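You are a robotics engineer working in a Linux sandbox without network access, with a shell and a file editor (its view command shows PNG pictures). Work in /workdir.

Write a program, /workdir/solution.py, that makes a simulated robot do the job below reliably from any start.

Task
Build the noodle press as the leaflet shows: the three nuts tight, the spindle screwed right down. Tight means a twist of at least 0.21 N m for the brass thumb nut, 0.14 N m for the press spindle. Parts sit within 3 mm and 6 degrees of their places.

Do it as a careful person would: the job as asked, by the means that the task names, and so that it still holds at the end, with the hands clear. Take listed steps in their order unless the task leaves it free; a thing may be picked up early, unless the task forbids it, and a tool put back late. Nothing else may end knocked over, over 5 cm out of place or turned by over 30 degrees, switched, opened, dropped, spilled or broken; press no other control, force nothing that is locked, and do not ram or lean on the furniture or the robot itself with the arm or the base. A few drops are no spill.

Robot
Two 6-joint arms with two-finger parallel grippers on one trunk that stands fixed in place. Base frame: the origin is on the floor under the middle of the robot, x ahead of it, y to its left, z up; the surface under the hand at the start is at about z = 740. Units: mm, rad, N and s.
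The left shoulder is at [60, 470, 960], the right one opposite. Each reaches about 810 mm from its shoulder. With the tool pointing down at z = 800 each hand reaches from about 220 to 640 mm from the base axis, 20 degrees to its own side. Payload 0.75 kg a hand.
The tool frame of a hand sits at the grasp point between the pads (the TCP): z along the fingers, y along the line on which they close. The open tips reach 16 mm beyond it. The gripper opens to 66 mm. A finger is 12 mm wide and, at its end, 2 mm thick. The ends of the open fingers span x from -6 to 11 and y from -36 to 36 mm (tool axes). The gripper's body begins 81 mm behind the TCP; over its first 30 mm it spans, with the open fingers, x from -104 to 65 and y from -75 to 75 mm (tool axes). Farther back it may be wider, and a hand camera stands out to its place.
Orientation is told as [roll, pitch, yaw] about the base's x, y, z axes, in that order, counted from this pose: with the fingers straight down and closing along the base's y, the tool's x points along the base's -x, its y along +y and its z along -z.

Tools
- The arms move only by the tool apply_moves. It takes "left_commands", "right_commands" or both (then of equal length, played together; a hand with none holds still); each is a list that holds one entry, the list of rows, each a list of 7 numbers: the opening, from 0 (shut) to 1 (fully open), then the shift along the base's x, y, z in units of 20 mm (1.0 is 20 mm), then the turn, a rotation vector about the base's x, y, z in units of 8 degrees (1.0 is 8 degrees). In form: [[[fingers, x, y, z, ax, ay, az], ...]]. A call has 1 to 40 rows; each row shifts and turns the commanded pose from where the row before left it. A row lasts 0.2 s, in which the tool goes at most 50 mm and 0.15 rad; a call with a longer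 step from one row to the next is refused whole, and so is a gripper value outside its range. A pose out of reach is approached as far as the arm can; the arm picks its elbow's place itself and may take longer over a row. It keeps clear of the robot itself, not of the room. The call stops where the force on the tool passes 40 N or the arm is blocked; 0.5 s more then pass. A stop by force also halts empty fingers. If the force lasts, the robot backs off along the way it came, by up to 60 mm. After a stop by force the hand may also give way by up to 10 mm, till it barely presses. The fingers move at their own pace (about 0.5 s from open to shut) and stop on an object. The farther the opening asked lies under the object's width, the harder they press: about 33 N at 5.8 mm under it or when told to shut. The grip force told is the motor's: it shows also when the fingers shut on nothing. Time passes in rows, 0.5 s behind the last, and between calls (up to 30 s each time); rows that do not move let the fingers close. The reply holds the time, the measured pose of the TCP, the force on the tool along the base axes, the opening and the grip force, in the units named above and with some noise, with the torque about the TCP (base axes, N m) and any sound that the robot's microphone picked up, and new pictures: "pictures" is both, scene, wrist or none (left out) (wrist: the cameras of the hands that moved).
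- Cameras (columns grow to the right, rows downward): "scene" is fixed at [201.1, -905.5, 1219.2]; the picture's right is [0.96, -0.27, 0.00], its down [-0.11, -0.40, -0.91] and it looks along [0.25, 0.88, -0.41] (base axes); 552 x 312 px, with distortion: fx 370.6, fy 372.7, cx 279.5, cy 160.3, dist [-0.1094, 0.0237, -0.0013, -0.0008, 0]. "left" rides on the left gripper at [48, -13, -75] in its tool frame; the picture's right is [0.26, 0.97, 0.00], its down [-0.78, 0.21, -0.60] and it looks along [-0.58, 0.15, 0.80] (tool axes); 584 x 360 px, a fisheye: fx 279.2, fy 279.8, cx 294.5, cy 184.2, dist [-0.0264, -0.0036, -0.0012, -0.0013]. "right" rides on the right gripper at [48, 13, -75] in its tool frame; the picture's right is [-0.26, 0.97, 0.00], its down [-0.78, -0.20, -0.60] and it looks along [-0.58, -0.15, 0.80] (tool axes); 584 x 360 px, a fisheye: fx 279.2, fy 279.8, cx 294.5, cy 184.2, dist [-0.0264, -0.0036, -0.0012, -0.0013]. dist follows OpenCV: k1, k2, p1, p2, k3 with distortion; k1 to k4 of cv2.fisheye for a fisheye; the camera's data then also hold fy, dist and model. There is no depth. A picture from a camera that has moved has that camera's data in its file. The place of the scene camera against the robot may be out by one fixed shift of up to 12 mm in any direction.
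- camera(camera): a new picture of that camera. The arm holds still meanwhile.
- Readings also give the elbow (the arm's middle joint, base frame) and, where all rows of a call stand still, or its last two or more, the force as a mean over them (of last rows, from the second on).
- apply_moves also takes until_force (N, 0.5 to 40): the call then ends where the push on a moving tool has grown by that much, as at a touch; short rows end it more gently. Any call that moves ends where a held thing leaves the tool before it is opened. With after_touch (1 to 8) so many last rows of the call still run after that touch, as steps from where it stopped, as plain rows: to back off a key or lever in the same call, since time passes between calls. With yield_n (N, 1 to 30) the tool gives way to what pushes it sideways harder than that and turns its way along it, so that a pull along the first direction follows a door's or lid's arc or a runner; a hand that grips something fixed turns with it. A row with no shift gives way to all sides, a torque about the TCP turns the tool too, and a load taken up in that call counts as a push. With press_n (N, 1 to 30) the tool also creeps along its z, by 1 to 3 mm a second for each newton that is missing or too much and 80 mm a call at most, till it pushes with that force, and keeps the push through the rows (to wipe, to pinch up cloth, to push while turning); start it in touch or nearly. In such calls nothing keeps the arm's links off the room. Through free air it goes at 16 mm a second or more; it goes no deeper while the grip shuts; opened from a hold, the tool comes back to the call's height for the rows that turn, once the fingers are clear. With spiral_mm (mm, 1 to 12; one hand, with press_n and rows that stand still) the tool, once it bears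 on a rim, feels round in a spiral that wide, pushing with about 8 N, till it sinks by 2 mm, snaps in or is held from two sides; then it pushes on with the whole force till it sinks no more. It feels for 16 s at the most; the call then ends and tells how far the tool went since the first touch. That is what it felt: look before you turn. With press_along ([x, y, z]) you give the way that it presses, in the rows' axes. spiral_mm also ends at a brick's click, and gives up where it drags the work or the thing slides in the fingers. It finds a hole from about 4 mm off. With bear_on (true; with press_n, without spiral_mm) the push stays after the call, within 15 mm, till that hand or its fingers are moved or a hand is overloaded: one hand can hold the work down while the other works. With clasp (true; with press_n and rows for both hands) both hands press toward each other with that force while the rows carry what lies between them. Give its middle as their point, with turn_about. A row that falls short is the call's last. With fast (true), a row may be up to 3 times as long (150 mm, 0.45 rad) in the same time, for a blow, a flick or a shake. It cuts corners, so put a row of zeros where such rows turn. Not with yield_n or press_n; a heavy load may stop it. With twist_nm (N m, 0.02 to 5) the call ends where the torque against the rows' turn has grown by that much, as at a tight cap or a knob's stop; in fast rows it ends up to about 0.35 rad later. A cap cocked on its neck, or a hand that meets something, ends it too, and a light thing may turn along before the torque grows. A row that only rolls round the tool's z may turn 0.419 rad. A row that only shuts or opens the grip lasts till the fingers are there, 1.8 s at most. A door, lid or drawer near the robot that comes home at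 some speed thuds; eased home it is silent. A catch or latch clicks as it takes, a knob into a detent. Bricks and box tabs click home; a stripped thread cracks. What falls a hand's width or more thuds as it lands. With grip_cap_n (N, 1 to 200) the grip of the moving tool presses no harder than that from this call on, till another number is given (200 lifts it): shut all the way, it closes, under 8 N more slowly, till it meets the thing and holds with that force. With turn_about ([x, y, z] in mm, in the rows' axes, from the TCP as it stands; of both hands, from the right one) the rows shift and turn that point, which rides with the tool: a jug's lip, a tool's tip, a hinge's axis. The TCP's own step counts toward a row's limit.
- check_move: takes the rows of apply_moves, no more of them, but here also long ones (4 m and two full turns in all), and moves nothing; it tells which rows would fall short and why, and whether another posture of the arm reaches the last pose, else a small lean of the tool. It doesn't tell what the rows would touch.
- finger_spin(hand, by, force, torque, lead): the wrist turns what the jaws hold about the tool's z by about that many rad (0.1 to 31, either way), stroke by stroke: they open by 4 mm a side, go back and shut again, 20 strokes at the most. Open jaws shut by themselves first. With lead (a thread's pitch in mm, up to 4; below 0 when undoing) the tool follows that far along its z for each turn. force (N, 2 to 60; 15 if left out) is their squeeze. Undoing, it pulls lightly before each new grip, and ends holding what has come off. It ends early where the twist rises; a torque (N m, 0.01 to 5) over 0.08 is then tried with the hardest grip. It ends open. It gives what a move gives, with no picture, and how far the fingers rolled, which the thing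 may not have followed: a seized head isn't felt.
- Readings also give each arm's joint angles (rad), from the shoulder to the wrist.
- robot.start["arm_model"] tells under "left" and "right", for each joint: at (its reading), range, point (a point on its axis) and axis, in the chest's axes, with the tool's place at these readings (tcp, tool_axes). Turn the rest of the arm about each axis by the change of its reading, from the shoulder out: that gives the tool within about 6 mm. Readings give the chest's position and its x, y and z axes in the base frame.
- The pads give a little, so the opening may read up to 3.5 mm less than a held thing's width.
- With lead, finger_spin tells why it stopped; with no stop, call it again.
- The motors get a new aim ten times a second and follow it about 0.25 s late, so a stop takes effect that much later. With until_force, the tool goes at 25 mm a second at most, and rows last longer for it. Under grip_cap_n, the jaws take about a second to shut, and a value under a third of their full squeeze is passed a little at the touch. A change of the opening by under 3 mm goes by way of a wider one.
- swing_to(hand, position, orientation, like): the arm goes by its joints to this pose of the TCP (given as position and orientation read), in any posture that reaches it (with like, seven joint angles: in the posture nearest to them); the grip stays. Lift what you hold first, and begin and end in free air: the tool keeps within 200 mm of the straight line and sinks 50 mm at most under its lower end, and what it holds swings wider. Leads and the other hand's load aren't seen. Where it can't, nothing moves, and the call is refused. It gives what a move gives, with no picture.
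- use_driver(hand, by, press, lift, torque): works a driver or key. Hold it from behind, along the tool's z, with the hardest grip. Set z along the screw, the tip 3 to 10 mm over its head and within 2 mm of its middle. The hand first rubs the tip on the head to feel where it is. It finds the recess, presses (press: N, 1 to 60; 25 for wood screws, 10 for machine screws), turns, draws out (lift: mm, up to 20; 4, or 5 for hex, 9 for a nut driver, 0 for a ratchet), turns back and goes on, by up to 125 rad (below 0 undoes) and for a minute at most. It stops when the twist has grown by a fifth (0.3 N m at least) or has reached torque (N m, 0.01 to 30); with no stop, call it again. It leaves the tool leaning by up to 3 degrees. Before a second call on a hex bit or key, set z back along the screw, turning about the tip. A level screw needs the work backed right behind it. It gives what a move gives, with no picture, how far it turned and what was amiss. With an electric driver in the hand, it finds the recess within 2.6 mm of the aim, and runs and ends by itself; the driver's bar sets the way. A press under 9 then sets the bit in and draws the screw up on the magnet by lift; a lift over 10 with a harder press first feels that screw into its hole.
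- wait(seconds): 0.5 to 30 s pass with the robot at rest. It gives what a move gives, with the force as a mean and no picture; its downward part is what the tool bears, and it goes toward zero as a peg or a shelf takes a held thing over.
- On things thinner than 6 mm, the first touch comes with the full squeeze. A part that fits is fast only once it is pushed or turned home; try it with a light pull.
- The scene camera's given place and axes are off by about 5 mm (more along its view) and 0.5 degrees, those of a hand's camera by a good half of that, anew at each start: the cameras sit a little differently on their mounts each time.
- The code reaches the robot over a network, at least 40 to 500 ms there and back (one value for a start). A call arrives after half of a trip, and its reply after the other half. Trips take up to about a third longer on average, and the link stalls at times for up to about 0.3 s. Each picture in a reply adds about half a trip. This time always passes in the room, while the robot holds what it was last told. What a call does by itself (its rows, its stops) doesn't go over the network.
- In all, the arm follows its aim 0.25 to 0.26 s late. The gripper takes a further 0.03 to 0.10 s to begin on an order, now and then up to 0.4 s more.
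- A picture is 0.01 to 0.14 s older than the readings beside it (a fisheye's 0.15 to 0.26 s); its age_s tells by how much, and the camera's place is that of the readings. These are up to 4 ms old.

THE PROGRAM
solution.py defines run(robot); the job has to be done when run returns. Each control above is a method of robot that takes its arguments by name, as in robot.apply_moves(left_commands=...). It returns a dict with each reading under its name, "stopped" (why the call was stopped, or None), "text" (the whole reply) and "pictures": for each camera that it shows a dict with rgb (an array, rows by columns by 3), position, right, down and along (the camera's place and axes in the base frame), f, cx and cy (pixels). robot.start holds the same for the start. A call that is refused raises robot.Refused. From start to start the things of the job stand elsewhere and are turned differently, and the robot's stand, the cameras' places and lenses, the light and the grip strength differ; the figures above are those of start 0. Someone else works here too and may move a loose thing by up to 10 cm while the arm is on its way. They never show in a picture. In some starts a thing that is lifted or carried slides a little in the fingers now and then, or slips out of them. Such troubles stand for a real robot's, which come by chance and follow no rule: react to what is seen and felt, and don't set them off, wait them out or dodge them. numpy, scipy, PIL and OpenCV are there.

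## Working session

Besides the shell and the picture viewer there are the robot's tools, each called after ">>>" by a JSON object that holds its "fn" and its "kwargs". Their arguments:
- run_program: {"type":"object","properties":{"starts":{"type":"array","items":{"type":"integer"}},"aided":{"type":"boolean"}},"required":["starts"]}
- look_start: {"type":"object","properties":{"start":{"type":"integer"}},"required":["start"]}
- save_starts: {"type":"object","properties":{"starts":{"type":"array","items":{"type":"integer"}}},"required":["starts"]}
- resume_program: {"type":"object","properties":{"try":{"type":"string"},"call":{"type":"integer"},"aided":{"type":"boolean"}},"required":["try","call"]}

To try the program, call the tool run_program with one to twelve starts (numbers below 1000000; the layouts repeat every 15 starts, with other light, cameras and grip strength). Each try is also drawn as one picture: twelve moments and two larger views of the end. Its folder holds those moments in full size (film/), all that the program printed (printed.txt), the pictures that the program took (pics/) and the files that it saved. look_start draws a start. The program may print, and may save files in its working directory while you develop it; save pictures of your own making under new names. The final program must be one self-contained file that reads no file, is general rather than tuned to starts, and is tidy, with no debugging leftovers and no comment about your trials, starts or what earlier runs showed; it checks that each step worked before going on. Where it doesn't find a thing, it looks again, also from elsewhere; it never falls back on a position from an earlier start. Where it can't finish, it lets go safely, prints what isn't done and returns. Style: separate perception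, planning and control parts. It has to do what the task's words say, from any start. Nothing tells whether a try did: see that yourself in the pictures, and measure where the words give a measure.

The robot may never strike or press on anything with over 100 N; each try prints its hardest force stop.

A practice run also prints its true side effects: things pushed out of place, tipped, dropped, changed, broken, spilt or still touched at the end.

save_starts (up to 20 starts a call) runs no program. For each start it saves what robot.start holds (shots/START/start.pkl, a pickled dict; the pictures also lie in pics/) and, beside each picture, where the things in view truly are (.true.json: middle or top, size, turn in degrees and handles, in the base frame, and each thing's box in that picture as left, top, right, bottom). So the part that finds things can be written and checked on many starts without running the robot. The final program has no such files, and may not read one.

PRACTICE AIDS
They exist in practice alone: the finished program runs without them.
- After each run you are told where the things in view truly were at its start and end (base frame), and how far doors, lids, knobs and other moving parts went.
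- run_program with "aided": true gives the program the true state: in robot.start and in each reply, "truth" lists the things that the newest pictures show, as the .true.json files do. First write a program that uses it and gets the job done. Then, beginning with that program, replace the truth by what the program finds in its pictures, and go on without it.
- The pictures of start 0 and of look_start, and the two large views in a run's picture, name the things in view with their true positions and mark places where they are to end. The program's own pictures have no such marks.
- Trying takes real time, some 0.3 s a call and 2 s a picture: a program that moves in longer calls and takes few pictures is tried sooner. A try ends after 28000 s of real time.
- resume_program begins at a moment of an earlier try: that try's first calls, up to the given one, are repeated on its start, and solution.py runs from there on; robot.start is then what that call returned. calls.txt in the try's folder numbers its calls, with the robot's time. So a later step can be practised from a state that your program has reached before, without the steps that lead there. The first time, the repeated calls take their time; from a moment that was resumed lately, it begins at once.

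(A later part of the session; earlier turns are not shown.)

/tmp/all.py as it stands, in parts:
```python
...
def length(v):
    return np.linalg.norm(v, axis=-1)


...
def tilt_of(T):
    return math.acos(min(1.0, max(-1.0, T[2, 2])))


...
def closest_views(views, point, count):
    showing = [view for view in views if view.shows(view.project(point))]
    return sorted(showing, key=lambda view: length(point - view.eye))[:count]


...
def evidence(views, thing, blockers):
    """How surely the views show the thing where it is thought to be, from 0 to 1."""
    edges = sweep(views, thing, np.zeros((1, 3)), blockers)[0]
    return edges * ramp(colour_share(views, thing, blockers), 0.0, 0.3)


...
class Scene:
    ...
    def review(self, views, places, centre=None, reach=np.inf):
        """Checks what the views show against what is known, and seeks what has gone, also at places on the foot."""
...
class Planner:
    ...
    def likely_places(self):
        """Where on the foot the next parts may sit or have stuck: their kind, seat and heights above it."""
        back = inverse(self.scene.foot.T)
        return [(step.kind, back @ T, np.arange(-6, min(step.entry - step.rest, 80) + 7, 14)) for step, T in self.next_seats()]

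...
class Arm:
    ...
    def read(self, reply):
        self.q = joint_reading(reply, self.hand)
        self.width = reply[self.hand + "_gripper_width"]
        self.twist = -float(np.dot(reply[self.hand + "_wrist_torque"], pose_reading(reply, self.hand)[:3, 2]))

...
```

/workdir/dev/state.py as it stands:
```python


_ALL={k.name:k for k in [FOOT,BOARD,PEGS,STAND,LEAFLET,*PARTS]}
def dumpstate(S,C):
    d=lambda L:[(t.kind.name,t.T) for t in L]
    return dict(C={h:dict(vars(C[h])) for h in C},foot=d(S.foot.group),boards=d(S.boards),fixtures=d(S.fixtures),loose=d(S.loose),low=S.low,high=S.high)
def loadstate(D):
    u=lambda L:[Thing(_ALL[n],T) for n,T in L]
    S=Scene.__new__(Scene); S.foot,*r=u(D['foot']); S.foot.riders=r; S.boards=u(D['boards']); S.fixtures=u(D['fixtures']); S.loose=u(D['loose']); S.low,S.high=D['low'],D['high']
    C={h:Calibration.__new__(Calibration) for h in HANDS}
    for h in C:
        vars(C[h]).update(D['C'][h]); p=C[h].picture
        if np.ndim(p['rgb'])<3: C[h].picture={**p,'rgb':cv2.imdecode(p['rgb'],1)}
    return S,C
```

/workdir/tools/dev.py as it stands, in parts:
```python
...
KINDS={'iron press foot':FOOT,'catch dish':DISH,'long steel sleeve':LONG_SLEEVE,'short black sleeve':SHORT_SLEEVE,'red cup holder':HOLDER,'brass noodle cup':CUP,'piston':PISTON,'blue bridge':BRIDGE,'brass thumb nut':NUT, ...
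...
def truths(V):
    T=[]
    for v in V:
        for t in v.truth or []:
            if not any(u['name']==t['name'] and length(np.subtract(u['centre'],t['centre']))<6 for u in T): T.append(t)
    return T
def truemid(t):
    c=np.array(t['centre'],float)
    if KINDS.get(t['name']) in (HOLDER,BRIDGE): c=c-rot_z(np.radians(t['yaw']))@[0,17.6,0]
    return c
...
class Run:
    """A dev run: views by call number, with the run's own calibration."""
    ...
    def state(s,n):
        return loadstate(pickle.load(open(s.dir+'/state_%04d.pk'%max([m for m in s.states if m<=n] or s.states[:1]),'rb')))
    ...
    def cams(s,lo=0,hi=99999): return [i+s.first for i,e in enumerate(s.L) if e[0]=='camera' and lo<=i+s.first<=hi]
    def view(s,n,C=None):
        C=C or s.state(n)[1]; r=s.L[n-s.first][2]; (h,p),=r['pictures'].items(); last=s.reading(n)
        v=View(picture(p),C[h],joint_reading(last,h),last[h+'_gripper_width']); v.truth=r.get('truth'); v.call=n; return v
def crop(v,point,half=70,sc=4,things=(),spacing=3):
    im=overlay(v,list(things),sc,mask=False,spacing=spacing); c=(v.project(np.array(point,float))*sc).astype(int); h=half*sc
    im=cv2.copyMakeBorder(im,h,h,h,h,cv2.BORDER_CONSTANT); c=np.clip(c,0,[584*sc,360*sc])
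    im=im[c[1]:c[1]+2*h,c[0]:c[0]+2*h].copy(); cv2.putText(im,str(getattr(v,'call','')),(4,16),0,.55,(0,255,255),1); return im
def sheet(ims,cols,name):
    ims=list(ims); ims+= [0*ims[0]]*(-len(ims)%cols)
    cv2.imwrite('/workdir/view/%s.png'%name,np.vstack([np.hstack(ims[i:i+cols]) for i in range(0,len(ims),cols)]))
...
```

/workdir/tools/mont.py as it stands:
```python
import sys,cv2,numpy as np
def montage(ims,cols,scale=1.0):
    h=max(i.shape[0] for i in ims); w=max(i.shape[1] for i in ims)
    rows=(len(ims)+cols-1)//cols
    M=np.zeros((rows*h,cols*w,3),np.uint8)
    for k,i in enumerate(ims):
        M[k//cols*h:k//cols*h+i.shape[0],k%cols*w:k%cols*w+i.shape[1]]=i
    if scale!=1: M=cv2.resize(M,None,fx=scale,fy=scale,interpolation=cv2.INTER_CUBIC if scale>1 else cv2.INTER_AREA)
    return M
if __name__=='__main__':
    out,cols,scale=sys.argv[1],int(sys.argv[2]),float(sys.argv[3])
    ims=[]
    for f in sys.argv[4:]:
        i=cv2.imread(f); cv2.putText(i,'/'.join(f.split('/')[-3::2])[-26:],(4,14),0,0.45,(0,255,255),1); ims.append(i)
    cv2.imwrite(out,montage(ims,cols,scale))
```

```bash
cd /workdir; export OPENBLAS_NUM_THREADS=1; cat > tools/seek.py <<'EOF'
"""seek.py RUN STATE LO HI KIND [x y reach]: replays a review with that kind missing"""
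exec(open('/workdir/tools/dev.py').read())
a=sys.argv[1:]; R=Run(a[0]); S,C=R.state(int(a[1])); P=Planner(S,C); kind=eval(a[4])
V=[R.view(n,C) for n in R.cams(int(a[2]),int(a[3]))]
tr=[t for t in truths(V) if KINDS.get(t['name']) is kind and not any(length(truemid(t)-p.middle)<12 for p in S.foot.riders if p.kind is kind)]
print(len(V),'views; truth',[(t['centre'],t['tilt']) for t in tr])
S.loose=[p for p in S.loose if p.kind is not kind]; t0=time.time()
_s=sighting; got=[]
def sighting(*x,**k):
    r=_s(*x,**k); got.append(r); return r
S.review(V,P.likely_places(),*([np.array([float(a[5]),float(a[6]),750]),float(a[7])] if len(a)>5 else []))
for sc,t in sorted(got,key=lambda r:-r[0])[:6]: print('  cand %.2f'%sc,t.kind.name,t.middle,round(np.degrees(tilt_of(t.T))))
F=[t for t in S.loose if t.kind is kind]
for t in F: print('found',t.middle,np.degrees(tilt_of(t.T)),evidence(closest_views(V,t.middle,7),t,S.things))
print('%.0f s'%(time.time()-t0))
p=truemid(tr[0]) if tr else F[0].middle
sheet([crop(v,p,60,3,F) for v in closest_views(V,p,4)],4,a[0][-3:])
EOF
(python tools/seek.py 023_start106 311 365 392 PISTON > /tmp/h1.txt 2>&1 & python tools/seek.py 023_start113 240 251 278 CUP > /tmp/h2.txt 2>&1; wait); cat /tmp/h1.txt /tmp/h2.txt
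(python tools/seek.py 023_start105 567 579 606 SPINDLE > /tmp/h1.txt 2>&1 & python tools/seek.py 023_start110 696 707 734 SPINDLE > /tmp/h2.txt 2>&1; wait); cat /tmp/h1.txt /tmp/h2.txt
python -c "
import cv2,numpy as np
cv2.imwrite('view/a.png',np.vstack([cv2.imread('view/%d.png'%i) for i in (106,113,105,110)]))"
```

```text
18 views; truth [([487.0, 138.0, 761.0], 97)]
  cand 0.39 piston [485.55 142.75 760.34] 99
  cand 0.19 piston [444.1  -58.85 771.  ] 0
  cand 0.19 piston [485.55 140.18 757.86] 105
  cand 0.16 piston [483.87 139.99 757.35] 105
  cand 0.16 piston [483.87 139.99 757.35] 105
  cand 0.13 piston [446.47 -55.12 773.09] 8
found [380.   -28.6  861.81] 1.7163683072086906 0.3331720961324952
24 s
18 views; truth [([379.0, -54.0, 846.0], 0)]
  cand 0.23 brass cup [361.18 -69.9  778.88] 47
  cand 0.23 brass cup [360.99 -70.49 778.99] 45
  cand 0.23 brass cup [360.99 -70.49 778.99] 45
  cand 0.21 brass cup [372.98 -67.37 777.7 ] 3
  cand 0.20 brass cup [372.98 -66.8  778.54] 174
  cand 0.18 brass cup [369.69 -72.74 773.98] 107
32 s
18 views; truth [([494.0, 17.0, 772.0], 180)]
  cand 0.29 press spindle [511.45   6.76 749.06] 90
  cand 0.29 press spindle [511.45   6.76 749.06] 90
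  cand 0.29 press spindle [511.86   6.98 749.32] 87
  cand 0.26 press spindle [415.79  34.23 749.93] 81
  cand 0.25 press spindle [416.68  33.17 749.65] 81
  cand 0.15 press spindle [ 659.46 -175.48  748.59] 78
39 s
18 views; truth [([430.0, -201.0, 785.0], 180)]
  cand 0.18 press spindle [ 251.21 -488.8   770.98] 5
  cand 0.18 press spindle [ 251.21 -488.8   770.98] 5
  cand 0.18 press spindle [ 251.21 -488.8   770.98] 5
  cand 0.18 press spindle [ 249.41 -473.18  769.26] 16
  cand 0.17 press spindle [ 250.22 -473.44  771.  ] 17
  cand 0.17 press spindle [ 250.25 -492.66  770.32] 17
42 s
```

View /workdir/view/a.png

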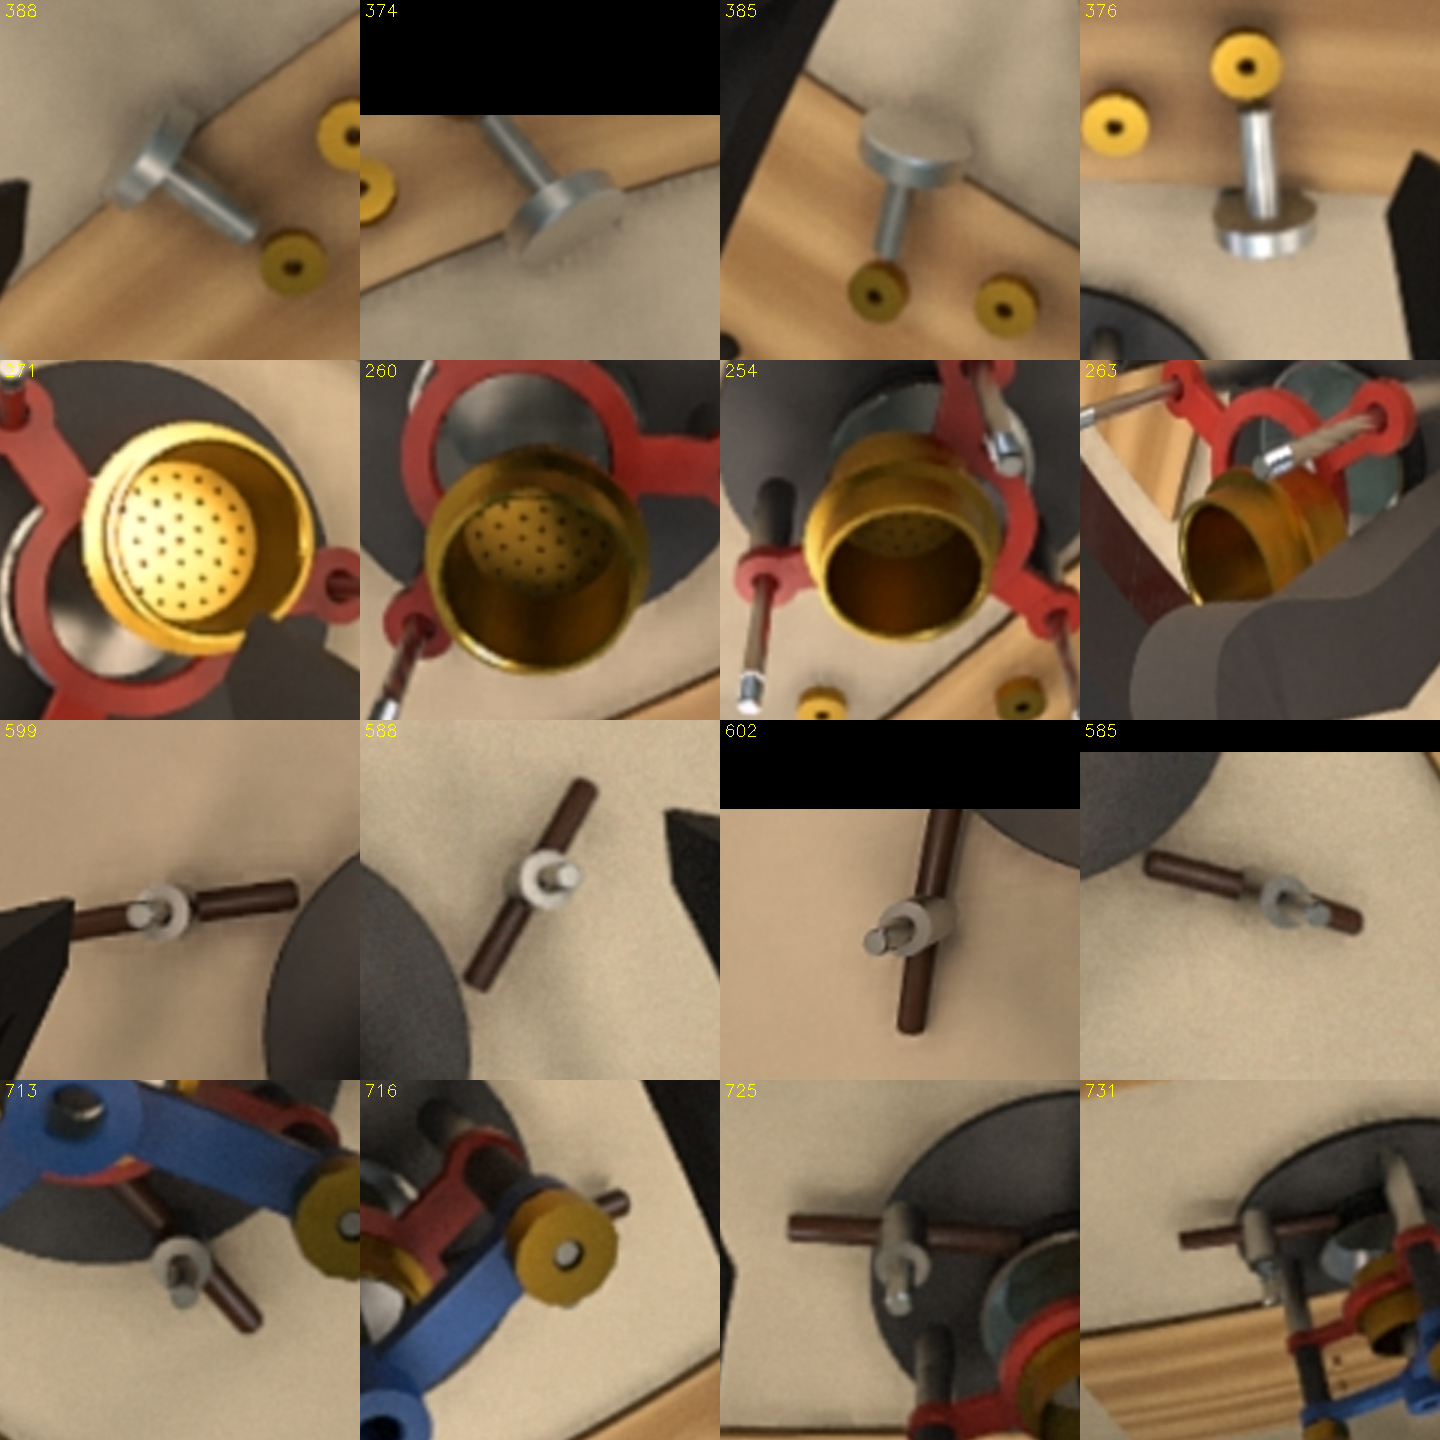

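```bash
cd /workdir; ls; wc -l src/*; ls runs 2>/dev/null | tail -20; ls bak | tail
```

```text
bak
dev
pics
runs
shots
solution.py
src
start0
tools
view
    19 src/00_head.py
   217 src/10_geometry.py
   203 src/20_models.py
   237 src/30_view.py
    38 src/31_sweep.py
   141 src/32_ground.py
   185 src/34_parts.py
   179 src/36_scene.py
   467 src/40_planning.py
    87 src/42_drag.py
   223 src/50_control.py
   488 src/60_job.py
  2484 total
022_start104
022_start91
022_start93
022_start94
022_start95
022_start97
022_start98
022_start99
023_start105
023_start106
023_start107
023_start109
023_start110
023_start112
023_start113
023_start114
023_start116
023_start117
023_start118
023_start119
src_021
src_022
src_023
src_0815
src_1300
src_1400
```

```bash
cd /workdir; cat src/00_head.py src/10_geometry.py src/20_models.py src/30_view.py
```

```text
"""Builds the noodle press: perception, planning and control, then the job itself."""

import collections
import functools
import itertools
import math

import cv2
import numpy as np
from scipy.spatial import ConvexHull, cKDTree
from scipy.spatial.transform import Rotation

cv2.setNumThreads(1)


class Setback(Exception):
    """A step did not work out; the job looks again and tries anew."""


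# ======================================================================================
# Geometry: poses are 4 x 4 matrices, twists are (rotation vector, shift); mm and rad
# ======================================================================================

X, Y, Z = np.eye(3)
TURN = 2 * np.pi


def unit(v):
    v = np.asarray(v, float)
    return v / (np.linalg.norm(v, axis=-1, keepdims=True) + 1e-12)


def length(v):
    return np.linalg.norm(v, axis=-1)


def heading(v):
    return math.atan2(v[1], v[0])


def wrapped(angle, period=TURN):
    return (angle + period / 2) % period - period / 2


def rot_x(a):
    c, s = math.cos(a), math.sin(a)
    return np.array([[1, 0, 0], [0, c, -s], [0, s, c]])


def rot_y(a):
    c, s = math.cos(a), math.sin(a)
    return np.array([[c, 0, s], [0, 1, 0], [-s, 0, c]])


def rot_z(a):
    c, s = math.cos(a), math.sin(a)
    return np.array([[c, -s, 0], [s, c, 0], [0, 0, 1]])


def rotation(vector):
    return cv2.Rodrigues(np.array(vector, float))[0]


def rotation_vector(R):
    return Rotation.from_matrix(R).as_rotvec()


def swing(a, b):
    """The shortest rotation that takes direction a to direction b."""
    axis = np.cross(a, b)
    angle = math.atan2(length(axis), np.dot(a, b))
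    return rotation(angle * unit(axis if length(axis) > 1e-9 else np.cross(a, [0.6, 0.8, 0.1])))


def pose(R=np.eye(3), p=(0, 0, 0)):
    T = np.eye(4)
    T[:3, :3], T[:3, 3] = R, p
    return T


def inverse(T):
    return pose(T[:3, :3].T, -T[:3, 3] @ T[:3, :3])


def carried(T, points):
    return points @ T[:3, :3].T + T[:3, 3]


def shifted(T, shift):
    return pose(T[:3, :3], T[:3, 3] + shift)


def nudged(T, twist):
    """T turned about its own origin and shifted, both along the outer axes."""
    return pose(rotation(twist[:3]) @ T[:3, :3], T[:3, 3] + twist[3:])


def twist_between(A, B):
    """The twist for which nudged(A, twist) is B."""
    return np.r_[rotation_vector(B[:3, :3] @ A[:3, :3].T), B[:3, 3] - A[:3, 3]]


def tilt_of(T):
    return math.acos(min(1.0, max(-1.0, T[2, 2])))


def circle(count, phase=0.5):
    a = (np.arange(count) + phase) * TURN / count
    return np.stack([np.cos(a), np.sin(a), 0 * a], 1)


def grid(*axes):
    return np.stack(np.meshgrid(*axes, indexing="ij"), -1).reshape(-1, len(axes)).astype(float)


def span(reach, step):
    """Steps to either side of zero."""
    count = int(reach / step + 1e-6)
    return np.arange(-count, count + 1) * step


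# ======================================================================================
# The robot: arm kinematics and the shape of a hand
# ======================================================================================

HANDS = ("left", "right")
SIDE = {"left": 1, "right": -1}
SHOULDER = {hand: np.array([60.0, 470.0 * SIDE[hand], 960.0]) for hand in HANDS}
UPPER_ARM, ELBOW_BEND = math.hypot(300, 60), math.atan2(60, 300)
FOREARM, HAND_LENGTH = 300.0, 199.7
JOINT_RANGE = np.array([[-3.04, -1.8, 0.26, -3.04, -1.82, -3.04], [3.04, 1.215, 3.09, 3.04, 2.19, 3.04]])
WORKING_RANGE = np.array([[-2.0, -1.6, 0.56, -2.8, 0.28, -2.8], [2.0, 1.18, 2.9, 2.8, 2.0, 2.8]])
ROLL_LIMIT = 2.9
TOOL_DOWN = np.diag([-1.0, 1.0, -1.0])
FULL_OPENING = 66.0


def forward(hand, q):
    """Elbow, wrist and tool pose at the joint angles q."""
    s = -SIDE[hand]
    waist = rot_z(s * q[0])
    elbow = SHOULDER[hand] + waist @ rot_y(q[1] + ELBOW_BEND)[:, 2] * UPPER_ARM
    fore = waist @ rot_y(q[1] + q[2])
    wrist = elbow + fore[:, 2] * FOREARM
    R = fore @ rot_z(s * q[3]) @ rot_y(q[4]) @ rot_z(s * q[5])
    return elbow, wrist, pose(R, wrist + R[:, 2] * HAND_LENGTH)


def backward(hand, T):
    """Joint angles for a tool pose with the elbow up, or None if it lies out of reach."""
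    s = -SIDE[hand]
    w = T[:3, 3] - T[:3, 2] * HAND_LENGTH - SHOULDER[hand]
    d = math.sqrt(w @ w)
    if not 50 < d < UPPER_ARM + FOREARM - 0.01:
        return None
    q0, slope = heading(w), math.atan2(math.hypot(w[0], w[1]), w[2])
    q1 = slope - math.acos((UPPER_ARM ** 2 + d * d - FOREARM ** 2) / (2 * UPPER_ARM * d)) - ELBOW_BEND
    q2 = slope + math.acos((FOREARM ** 2 + d * d - UPPER_ARM ** 2) / (2 * FOREARM * d)) - q1
    M = (rot_z(q0) @ rot_y(q1 + q2)).T @ T[:3, :3]
    return np.array([s * q0, q1, q2, s * heading(M[:, 2]), tilt_of(M), s * math.atan2(M[2, 1], -M[2, 0])])


def within(limits, q):
    return q is not None and bool(((limits[0] <= q) & (q <= limits[1])).all())


def outward(hand, p, lean=0.0, roll=0.0):
    """Tool pose at p with the fingers leaning away from the shoulder."""
    return pose(rot_z(heading(p - SHOULDER[hand])) @ rot_y(np.pi - lean) @ rot_z(roll), p)


def pose_reading(reply, hand):
    R = Rotation.from_euler("xyz", reply[hand + "_orientation"]).as_matrix() @ TOOL_DOWN
    return pose(R, reply[hand + "_position"])


def joint_reading(reply, hand):
    """The coarsely read joint angles, sharpened by the finer reading of the tool's pose."""
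    q, weight = np.delete(np.array(reply[hand + "_joint angles"], float), 2), np.repeat([1 / 0.001, 1 / 0.2], 3)
    here = forward(hand, q)[2]
    J = np.stack([twist_between(here, forward(hand, q + d)[2]) for d in np.eye(6) * 1e-4], 1) * weight[:, None] / 1e-4
    return q + np.linalg.solve(J.T @ J + np.eye(6) / 0.003 ** 2, J.T @ (twist_between(here, pose_reading(reply, hand)) * weight))


def camera_pose(picture):
    u, _, vt = np.linalg.svd(np.array([picture["right"], picture["down"], picture["along"]], float).T)
    return pose(u @ vt, picture["position"])


class Calibration:
    """What lies between an arm's readings and the true places of its tool and camera.

    The values are six joint offsets, a shift of the shoulder and a twist of the camera on its mount.
    """

    def __init__(self, hand, start):
        self.hand, self.picture = hand, start["pictures"][hand]
        self.values, self.expected = np.zeros(15), np.zeros(15)
        self.spread = np.r_[np.radians([1.2, 0.4, 0.4, 3, 2.2, 3]), 7, 5, 4, np.radians([0.3] * 3), 2.5, 2.5, 2.5]
        self.told_mount = inverse(pose_reading(start, hand)) @ camera_pose(self.picture)

    def tool(self, q, values=None):
        values = self.values if values is None else values
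        return shifted(forward(self.hand, q + values[:6])[2], values[6:9])

    def joints(self, T):
        """The readings at which the tool truly has that pose, or None if it lies out of reach."""
        q = backward(self.hand, shifted(T, -self.values[6:9]))
        return q - self.values[:6] if within(JOINT_RANGE + self.values[:6], q) else None

    def mount(self, values=None):
        return nudged(self.told_mount, (self.values if values is None else values)[9:])

    def camera_slopes(self, q):
        """How the camera's pose changes with each of the values."""
        here = self.tool(q) @ self.mount()
        moved = [self.values + step for step in np.diag(self.spread * 0.01)]
        return np.stack([twist_between(here, self.tool(q, v) @ self.mount(v)) for v in moved], 1) / (self.spread * 0.01)


FINGER_TIP, PAD_MIDDLE = 16.0, 3.0
FINGER_CORNERS = {"toe": (8.33, 0.43, 16.38), "heel": (-1.37, -0.1, 14.44), "back": (-27.66, 7.23, -58), "knee": (19.83, 27.61, -43)}
FINGER_EDGES = [("toe", "heel", 0.25, 0.75, 3), ("heel", "back", 0.04, 0.75, 24), ("toe", "knee", 0.06, 0.6, 20)]
FINGER_PIECES = [
    np.array([*FINGER_CORNERS.values(), (19.8, 5.5, -43), (-26, 30, -58), (23, 5.5, -58), (23, 30, -58)]),
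    np.array([(19 + 8.5 * c, t, -49 + 8.5 * s) for c, s, _ in circle(8) for t in (5.5, 29)]),
    grid([-30, 23], [8, 35], [-85, -58]),
]
HAND_PIECES = [grid(*sides) for sides in (
    ([-38, 28], [-80, 80], [-105, -73]), ([35, 62], [-24, 24], [-98, -74]), ([-118, -75], [-26, 26], [-145, -98]),
    ([-75, -40], [-15, 15], [-140, -118]), ([-40, 20], [-35, 35], [-170, -100]), ([-45, 45], [-45, 45], [-245, -170]))]


def on_fingers(points, width):
    """Points given as (x, distance from the pad, z) on either finger, in the tool's frame."""
    return [(points + [0, width / 2, 0]) * [1, side, 1] for side in (1, -1)]


# ======================================================================================
# The things of the job: their shapes, and where they are
# ======================================================================================

TABLE_Z, BOARD_Z = 740.0, 750.0
INSET, OUTSET = 0.2, 0.05
OUTWARDS = np.vstack([circle(12) + 2 * Z, circle(12) - 2 * Z])


def cone_span(start, way, radii, z, near, far):
    """The stretch of each ray, within near and far, that lies inside a cone about the z axis."""
    flare = (radii[1] - radii[0]) / (z[1] - z[0])
    radius, growth = radii[0] + flare * (start[:, 2] - z[0]), flare * way[:, 2]
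    a = way[:, 0] ** 2 + way[:, 1] ** 2 - growth ** 2 + 1e-12
    b = start[:, 0] * way[:, 0] + start[:, 1] * way[:, 1] - radius * growth
    square = b * b - a * (start[:, 0] ** 2 + start[:, 1] ** 2 - radius ** 2)
    root = np.sqrt(np.maximum(square, 0))
    first, second = (-b - root) / a, (-b + root) / a
    enter = np.where((a > 0) | (growth > 0), first, -np.inf)
    leave = np.where((a > 0) | (growth <= 0), second, np.inf)
    return np.maximum(enter, near), np.where(square < 0, -np.inf, np.minimum(leave, far))


def steps_between(a, b, spacing, least=1):
    count = max(least, int(round(float(length(np.atleast_1d(np.subtract(b, a)))) / spacing)))
    return a + np.multiply.outer((np.arange(count) + 0.5) / count, np.subtract(b, a))


def ring(radius, z, spacing):
    return circle(max(8, int(TURN * radius / spacing))) * radius + [0, 0, z]


class Tube:
    """A cylinder or cone about its own z axis, with a bore that ends at `floor`."""

    def __init__(self, radius, z, bore=0.0, floor=None, at=np.eye(4), ends=(0, 1)):
        self.radii, self.bores, self.z = np.ones(2) * radius, np.ones(2) * bore, z
        self.bore_z = (z[0] if floor is None else floor, z[1])
        self.at, self.back, self.ends = at, inverse(at), ends
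        self.middle = carried(at, Z * np.mean(z))

    def edges(self, eye, spacing):
        eye = carried(self.back, eye)
        rims = [(r[i], z[i]) for r, z in ((self.radii, self.z), (self.bores, self.bore_z)) for i in self.ends if r[i]]
        points = [ring(r, z, spacing) for r, z in rims]
        tangents = [p[:, [1, 0, 2]] * [-1 / r, 1 / r, 0] for p, (r, _) in zip(points, rims)]
        height = self.z[1] - self.z[0]
        cosine = (self.radii[0] + (self.radii[1] - self.radii[0]) / height * (eye[2] - self.z[0])) / (length(eye[:2]) + 1e-9)
        if abs(cosine) < 1:
            along = max(spacing, spacing * length(eye) / (length(eye[:2]) + 1e-9))
            for side in (1, -1) if height > along / 2 else ():
                angle = heading(eye) + side * math.acos(cosine)
                low, high = (np.array([r * math.cos(angle), r * math.sin(angle), z]) for r, z in zip(self.radii, self.z))
                points.append(steps_between(low, high, along))
                tangents.append(np.tile(unit(high - low), (len(points[-1]), 1)))
        return carried(self.at, np.vstack(points + [np.zeros((0, 3))])), np.vstack(tangents + [np.zeros((0, 3))]) @ self.at[:3, :3].T

    def hides(self, points, eye):
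        start = carried(self.back, points)
        way = carried(self.back, eye) - start
        low, high = ((z - start[:, 2]) / (way[:, 2] + 1e-12) for z in (self.z[0] - OUTSET, self.z[1] + OUTSET))
        near, far = np.maximum(np.minimum(low, high), 0), np.minimum(np.maximum(low, high), 1)
        near, far = cone_span(start, way, self.radii - INSET, self.z, near, far)
        if not self.bores[1]:
            return far > near
        enter, leave = cone_span(start, way, self.bores + INSET, self.bore_z, near, far)
        lowest = start[:, 2] + np.minimum(near * way[:, 2], far * way[:, 2])
        floored = lowest < self.bore_z[0] - INSET if self.bore_z[0] > self.z[0] else False
        return (far > near) & ((enter > near) | (leave < far) | floored)

    def skin(self, spacing):
        walls = [(self.radii, self.z)] + [(self.bores, self.bore_z)] * int(self.bores[1] > 10)
        rings = [rz for r, z in walls for rz in np.linspace((r[0], z[0]), (r[1], z[1]), 2 + int((z[1] - z[0]) / spacing))]
        faces = [(self.bores[0] * (self.bore_z[0] == self.z[0]), self.radii[0], self.z[0] - 0.1), (self.bores[1], self.radii[1], self.z[1] + 0.1)]
        rings += [(r, z) for inner, outer, z in faces for r in steps_between(inner, outer, spacing)]
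        return carried(self.at, np.vstack([ring(r, z, spacing) for r, z in rings]))


class Block:
    """A box; its edges count only along the given axes."""

    def __init__(self, low, high, at=np.eye(4), axes=(0,)):
        self.low, self.high = np.array(low, float), np.array(high, float)
        self.at, self.back, self.axes = at, inverse(at), axes
        self.middle = carried(at, (self.low + self.high) / 2)

    def edges(self, eye, spacing):
        corners = grid(*zip(self.low, self.high))
        lines = [(c, axis) for axis in self.axes for c in corners if c[axis] == self.low[axis]]
        points = [steps_between(c, c + np.eye(3)[axis] * (self.high - self.low), spacing) for c, axis in lines]
        tangents = [np.tile(self.at[:3, axis], (len(p), 1)) for p, (_, axis) in zip(points, lines)]
        return carried(self.at, np.vstack(points)), np.vstack(tangents)

    def hides(self, points, eye):
        start = carried(self.back, points)
        way = carried(self.back, eye) - start + 1e-12
        margin = np.array([INSET, INSET, -OUTSET])
        a, b = (self.low + margin - start) / way, (self.high - margin - start) / way
        return np.minimum(np.maximum(a, b).min(1), 1) > np.maximum(np.minimum(a, b).max(1), 0)

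    def skin(self, spacing):
        low, high = self.low - 0.1 * Z, self.high + 0.1 * Z
        points = grid(*(np.linspace(a, b, 2 + int((b - a) / spacing)) for a, b in zip(low, high)))
        return carried(self.at, points[((points == low) | (points == high)).any(1)])


class Kind:
    """A sort of thing: its solids about the middle of its underside, and its symmetry.

    `spokes` tells how often it repeats about its axis (0: it is round), `either_way` that both ends are alike,
    and `rests` at which tilts (degrees) it can lie on a table.
    """

    def __init__(self, name, solids, colour, count=1, spokes=0, either_way=False, rests=(0,), grain=3.5):
        self.name, self.solids, self.colour, self.count, self.rests = name, solids, colour, count, rests
        self.spokes, self.either_way = spokes, either_way
        skins = [solid.skin(grain) for solid in solids]
        self.skin, self.pieces = np.vstack(skins), [skin[np.unique((skin @ OUTWARDS.T).argmax(0))] for skin in skins]
< truncated lines 357-386 >
...3.1, (0, 9), 4.5, at=rod) for rod in RODS]
              + [Block((11, -8.9, 0), (63, 8.9, 9), spoke) for spoke in SPOKES], "blue", spokes=3, rests=(0, 180))
NUT = Kind("brass thumb nut", [Tube(14.5, (4, 15), 4.15), Tube(9, (0, 3.9), 4.15, ends=(0,))], "brass", 3, rests=(0, 90, 180))
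SPINDLE = Kind("press spindle", [Tube(4.8, (0, 15), ends=(0,)), Tube(5.8, (15, 28), ends=()), Tube(10.9, (28, 63)), Tube(10.1, (63.1, 64), ends=(1,)),
                                 Tube(6.5, (-50, 50), at=pose(rot_x(np.pi / 2), Z * 53.6))], "any", spokes=2, rests=(0, 86))
PARTS = [DISH, LONG_SLEEVE, HOLDER, CUP, PISTON, SHORT_SLEEVE, BRIDGE, NUT, SPINDLE]
SLEEVES = [LONG_SLEEVE, SHORT_SLEEVE]
SNUG_PARTS = [*SLEEVES, HOLDER, BRIDGE]

BOARD_HALF = np.array([165.0, 140.0])
BOARD = Kind("parts board", [Block((*-BOARD_HALF, 0), (*BOARD_HALF, BOARD_Z - TABLE_Z), axes=(0, 1))], "wood", spokes=2, grain=30)
PEGS = Kind("pegs", [Tube(3, (10, 22), at=pose(p=p)) for p in grid([-55, -120], [-20, 40, 100], [0])], "wood")
STAND = Kind("spindle stand", [Tube(12, (10, 32), 5.5, at=pose(p=(85, 95, 0)))], "wood")
LEAFLET = Kind("leaflet", [Block((0, -210, -1), (297, 210, 0), pose(rot_y(-1.085)), axes=(0, 1))], "paper", grain=12)
LEAFLET.pieces = [np.vstack([LEAFLET.skin[::7], grid([0, 140], np.linspace(-210, 210, 9), [0])])]
ROBOT_STAND = Kind("robot's stand", [Block((120, -560, 790), (165, 560, 840))]
                   + [Tube(90, (840, 930), at=pose(p=SHOULDER[hand] * [1, 1, 0])) for hand in HANDS], "dark", grain=15)

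FLAT = np.array([1e-4, 1e-4, 0.05, 2.0, 2.0, 0.05])


class Thing:
    """One thing, with its pose. Riders are the parts that have been mounted on it."""

    def __init__(self, kind, T, spread=FLAT):
        self.kind, self.T, self.riders = kind, T, []
        self.expect(spread)

    def expect(self, spread, frame=None):
        """Takes the pose as right within the spread, a twist about the frame's origin in the frame's axes."""
        frame = pose(p=self.T[:3, 3]) if frame is None else frame
        lever = np.block([[np.eye(3), np.zeros((3, 3))], [np.cross(np.eye(3), frame[:3, 3] - self.T[:3, 3]).T, np.eye(3)]])
        self.expected, self.firmness = self.T, np.kron(np.eye(2), frame[:3, :3].T) @ lever / np.array(spread)[:, None]

    def move_to(self, T):
        for rider in self.riders:
            rider.T = T @ inverse(self.T) @ rider.T
        self.T = T

    @property
    def group(self):
        return [self] + self.riders

    @property
    def middle(self):
        return carried(self.T, self.kind.middle)

    @property
    def skin(self):
        return carried(self.T, self.kind.skin)

    def hides(self, points, eye):
        back = inverse(self.T)
        return self.kind.hides(carried(back, points), carried(back, eye))


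# ======================================================================================
# Perception: pictures, and fitting shapes to their edges
# ======================================================================================

def sampled(image, pixels, border=cv2.BORDER_CONSTANT):
    """The image's values at an array of (column, row) pairs."""
    flat = np.asarray(pixels, np.float32).reshape(-1, 2)
    padded = np.resize(flat, (len(flat) // 1024 + 1, 1024, 2)) if len(flat) > 1024 else np.resize(flat, (1, len(flat) + 1, 2))
    values = cv2.remap(image, padded, None, cv2.INTER_LINEAR, borderMode=border)
    return values.reshape(-1, *image.shape[2:])[:len(flat)].reshape(np.shape(pixels)[:-1] + image.shape[2:])


def blurred(image, sigma):
    return cv2.GaussianBlur(image, (0, 0), sigma)


def ramp(values, zero, one):
    return np.clip((values - zero) / (one - zero), 0, 1)


class View:
    """A picture from a hand's camera. Its twist is the part of its pose that the calibration does not explain."""

    SPREAD = np.array([0.003, 0.003, 0.003, 0.9, 0.9, 0.9])

    def __init__(self, picture, calibration, q, width):
        self.rgb = np.asarray(picture["rgb"])
        self.focus, self.centre = np.array([picture["f"], picture["fy"]]), np.array([picture["cx"], picture["cy"]])
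        self.distortion = np.array(picture["dist"])
        self.calibration, self.q, self.width = calibration, q, width
        self.twist = np.zeros(6)
        self.place()

    def place(self):
        self.pose = nudged(self.calibration.tool(self.q) @ self.calibration.mount(), self.twist)
        self.eye = self.pose[:3, 3]

    @property
    def tool(self):
        return self.pose @ inverse(self.calibration.mount())

    def project(self, points, camera=None):
        camera = self.pose if camera is None else camera
        local = (points - camera[:3, 3]) @ camera[:3, :3]
        radius = np.hypot(local[..., 0], local[..., 1]) + 1e-9
        angle = np.arctan2(radius, local[..., 2])
        square, k = np.minimum(angle, 1.4) ** 2, self.distortion
        bent = angle * (1 + square * (k[0] + square * (k[1] + square * (k[2] + square * k[3]))))
        return local[..., :2] * (bent / radius)[..., None] * self.focus + self.centre

    def slopes(self, points, camera=None):
        """The points' pixels, and how these move per mm along each axis."""
        pixels = self.project(points + np.vstack([np.zeros(3), np.eye(3) * 0.01])[:, None], camera)
        return pixels[0], np.moveaxis(pixels[1:] - pixels[0], 0, -1) / 0.01

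    def clear(self):
        """255 where the picture shows the room, 0 on the fingers and beyond the lens's circle."""
        rows, columns = self.rgb.shape[:2]
        mask = np.zeros((rows, columns), np.uint8)
        cv2.circle(mask, (columns // 2, rows // 2), int(0.485 * columns), 255, -1)
        for piece in FINGER_PIECES:
            for corners in on_fingers(piece, self.width):
                points = np.linspace(corners[:, None], corners[None], 7).reshape(-1, 3)
                cv2.fillConvexPoly(mask, cv2.convexHull(self.project(points, self.calibration.mount()).astype(np.int32)), 0)
        return cv2.erode(mask, np.ones((5, 5), np.uint8), borderValue=0)

    def shows(self, pixels):
        return sampled(self.clear, pixels) == 255

    def white(self):
        """The brightness of well-lit ground."""
        return max(40.0, float(np.percentile(self.rgb[..., 1][self.clear > 0], 80)))

    def smooth(self):
        return blurred(self.rgb.astype(np.float32), 0.6)

    def grain(self):
        """The edges in the picture: their direction as a doubled angle, at a length that saturates with contrast."""
        image = blurred(np.sqrt(self.rgb.astype(np.float32) / self.white + 0.04), 0.9)
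        gx, gy = (cv2.Sobel(image, -1, *order) / 8 for order in ((1, 0), (0, 1)))
        xx, yy, xy = (gx * gx).sum(2), (gy * gy).sum(2), (gx * gy).sum(2)
        field = np.stack([xx - yy, 2 * xy], -1) / (xx + yy + 0.022 ** 2)[..., None]
        return field * (self.clear > 0)[..., None]

    def unhidden(self, points, blockers):
        """Which of the points are in the picture, with none of the blockers before them."""
        seen = self.shows(self.project(points))
        rays = unit(points - self.eye)
        for blocker in blockers:
            offset = blocker.middle - self.eye
            near = seen & (offset @ offset - (rays @ offset) ** 2 < blocker.kind.reach ** 2)
            if near.any():
                seen[near] = ~blocker.hides(points[near], self.eye)
        return seen

    def edges(self, thing, blockers=(), spacing=5.0):
        """Points on the edges of a thing and its snug riders that the picture should show, with their tangents."""
        points, tangents = [], []
        for part in [thing] + [rider for rider in thing.riders if rider.kind in SNUG_PARTS]:
            p, t = part.kind.edges(carried(inverse(part.T), self.eye), spacing / self.focus[0] * (2.5 if part.kind is BOARD else 1))
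            points.append(carried(part.T, p))
            tangents.append(t @ part.T[:3, :3].T)
        points, tangents = np.vstack(points), np.vstack(tangents)
        seen = self.unhidden(points, {*thing.group, *blockers})
        return points[seen], tangents[seen]


@functools.lru_cache(maxsize=32)
def blank_view(calibration, width):
    return View(calibration.picture, calibration, np.ones(6), width)


def preview(calibration, tool, width):
    """A view that tells what a hand's camera would show at a tool pose."""
    view = blank_view(calibration, round(width))
    view.pose = tool @ calibration.mount()
    view.eye = view.pose[:3, 3]
    return view


def edge_normals(slopes, tangents):
    along = unit(np.einsum("nij,nj->ni", slopes, tangents))
    return np.stack([-along[:, 1], along[:, 0]], 1)


def profiles(image, pixels, normals, offsets):
    """The image across each edge point, averaged a little along the edge."""
    line = pixels[:, None] + normals[:, None] * offsets[:, None]
    along = (normals[:, ::-1] * [1, -1])[:, None]
    return sampled(image, np.stack([line - 1.2 * along, line, line + 1.2 * along]), cv2.BORDER_REPLICATE).mean(0)


def nearest_edges(image, pixels, normals, sigma, faint):
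    """How far along its normal each point lies from the likeliest edge near it, and how clear that edge is."""
    offsets = span(max(2, 2.5 * sigma) + 1, 0.5)
    values = profiles(image, pixels, normals, offsets)
    slope = length(values[:, 2:] - values[:, :-2])
    before, here, after = slope[:, :-2], slope[:, 1:-1], slope[:, 2:]
    merit = ((here >= after) & (here > before)) * here / (here + 4 * faint) * np.exp(-0.5 * (offsets[2:-2] / sigma) ** 2)
    best = np.arange(len(pixels)), merit.argmax(1)
    fraction = (before[best] - after[best]) / np.minimum(before[best] - 2 * here[best] + after[best], -1e-6)
    clarity = (merit[best] > 0) * here[best] ** 2 / (here[best] ** 2 + (2 * faint) ** 2)
    return offsets[2:-2][best[1]] + np.clip(fraction / 4, -0.5, 0.5), clarity


def edge_gaps(view, thing, pixels, normals, sigma):
    return nearest_edges(view.smooth, pixels, normals, sigma, 0.02 * view.white)


def adjust(views, things, sigmas, blockers=(), cameras=True, calibrations=(), gaps=edge_gaps):
    """Moves the things, and if wished the cameras and calibrations, till the edges in the views agree with them.

    Each sigma gives one round, in which edges are sought about that many pixels off. Returns the share of each
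    thing's edge points that met an edge, and their number.
    """
    blocks, size = {}, 0
    for owner in [*things, *(views if cameras else ()), *calibrations]:
        blocks[owner] = np.arange(size, size + (15 if owner in calibrations else 6))
        size += len(blocks[owner])
    levers = {view: view.calibration.camera_slopes(view.q) for view in views if view.calibration in blocks}
    for count, sigma in enumerate(sigmas):
        if count % 3 == 0:
            edges = {(view, thing): (*view.edges(thing, blockers), inverse(thing.T)) for view in views for thing in things}
        H, b = np.zeros((size, size)), np.zeros(size)
        met = {thing: np.zeros(2) for thing in things}
        for (view, thing), (points, tangents, back) in edges.items():
            if len(points) < 4:
                continue
            moved = thing.T @ back
            points = carried(moved, points)
            pixels, slopes = view.slopes(points)
            normals = edge_normals(slopes, tangents @ moved[:3, :3].T)
            gap, clarity = gaps(view, thing, pixels, normals, sigma)
            met[thing] += (clarity * np.exp(-0.5 * (gap / 1.2) ** 2)).sum(), len(points)
            weight = clarity / (1 + (gap / (0.6 * sigma)) ** 2) / (0.4 + 0.2 * sigma) ** 2
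            pull = np.einsum("ni,nij->nj", normals, slopes)
            columns = {thing: np.hstack([np.cross(points - thing.T[:3, 3], pull), pull])}
            if cameras:
                columns[view] = -np.hstack([np.cross(points - view.eye, pull), pull])
            if view in levers:
                columns[view.calibration] = columns[view] @ levers[view]
            A, index = np.hstack(list(columns.values())), np.concatenate([blocks[owner] for owner in columns])
            H[np.ix_(index, index)] += A.T @ (A * weight[:, None])
            b[index] += A.T @ (weight * gap)
        for owner, index in blocks.items():
            if owner in things:
                firmness, off = owner.firmness, twist_between(owner.expected, owner.T)
            elif owner in calibrations:
                firmness, off = np.diag(1 / owner.spread), owner.values - owner.expected
            else:
                firmness, off = np.diag(1 / (View.SPREAD * max(1.0, sigma / 3))), owner.twist
            H[np.ix_(index, index)] += firmness.T @ firmness
            b[index] -= firmness.T @ firmness @ off
        step = np.linalg.solve(H, b)
        for thing in things:
            thing.move_to(nudged(thing.T, step[blocks[thing]]))
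        for calibration in calibrations:
            calibration.values = calibration.values + step[blocks[calibration]]
        for view in views if cameras else ():
            view.twist = view.twist + step[blocks[view]]
            view.place()
    return {thing: (hits / (total + 8), total) for thing, (hits, total) in met.items()}


def calibrate_mount(views):
    """Finds how a camera sits on its hand from the outline of the open fingers."""
    view, calibration = views[0], views[0].calibration
    brightest = blurred(np.sort([v.rgb for v in views], 0)[-2].astype(np.float32), 0.6)
    points, tangents = [], []
    for first, second, start, end, count in FINGER_EDGES:
        for a, b in on_fingers(np.array([FINGER_CORNERS[first], FINGER_CORNERS[second]]), view.width):
            points.append(a + np.linspace(start, end, count)[:, None] * (b - a))
            tangents.append(np.tile(unit(b - a), (count, 1)))
    points, tangents = np.vstack(points), np.vstack(tangents)
    fits, firmness = [], calibration.spread[9:] ** -2
    for shift in [np.zeros(3), *grid(*[(-3.5, 3.5)] * 3)]:
        twist = np.r_[0, 0, 0, shift]
        for sigma in (10, 8, 6, 4, 3, 2, 1.5, 1, 1):
            mount = nudged(calibration.told_mount, twist)
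            pixels, slopes = view.slopes(points, mount)
            normals = edge_normals(slopes, tangents)
            gap, clarity = nearest_edges(brightest, pixels, normals, sigma, 8.0)
            weight = clarity / (1 + (gap / sigma) ** 2) / 0.5 ** 2
            pull = np.einsum("ni,nij->nj", normals, slopes)
            A = -np.hstack([np.cross(points - mount[:3, 3], pull), pull])
            twist = twist + np.linalg.solve(A.T @ (A * weight[:, None]) + np.diag(firmness), A.T @ (weight * gap) - firmness * twist)
        fits.append((np.mean(clarity * np.exp(-gap ** 2)), twist))
    quality, twist = max(fits, key=lambda fit: fit[0])
    calibration.values[9:] = calibration.expected[9:] = twist
    calibration.spread[9:] = np.repeat([0.001, 0.15], 3)
    return quality
```

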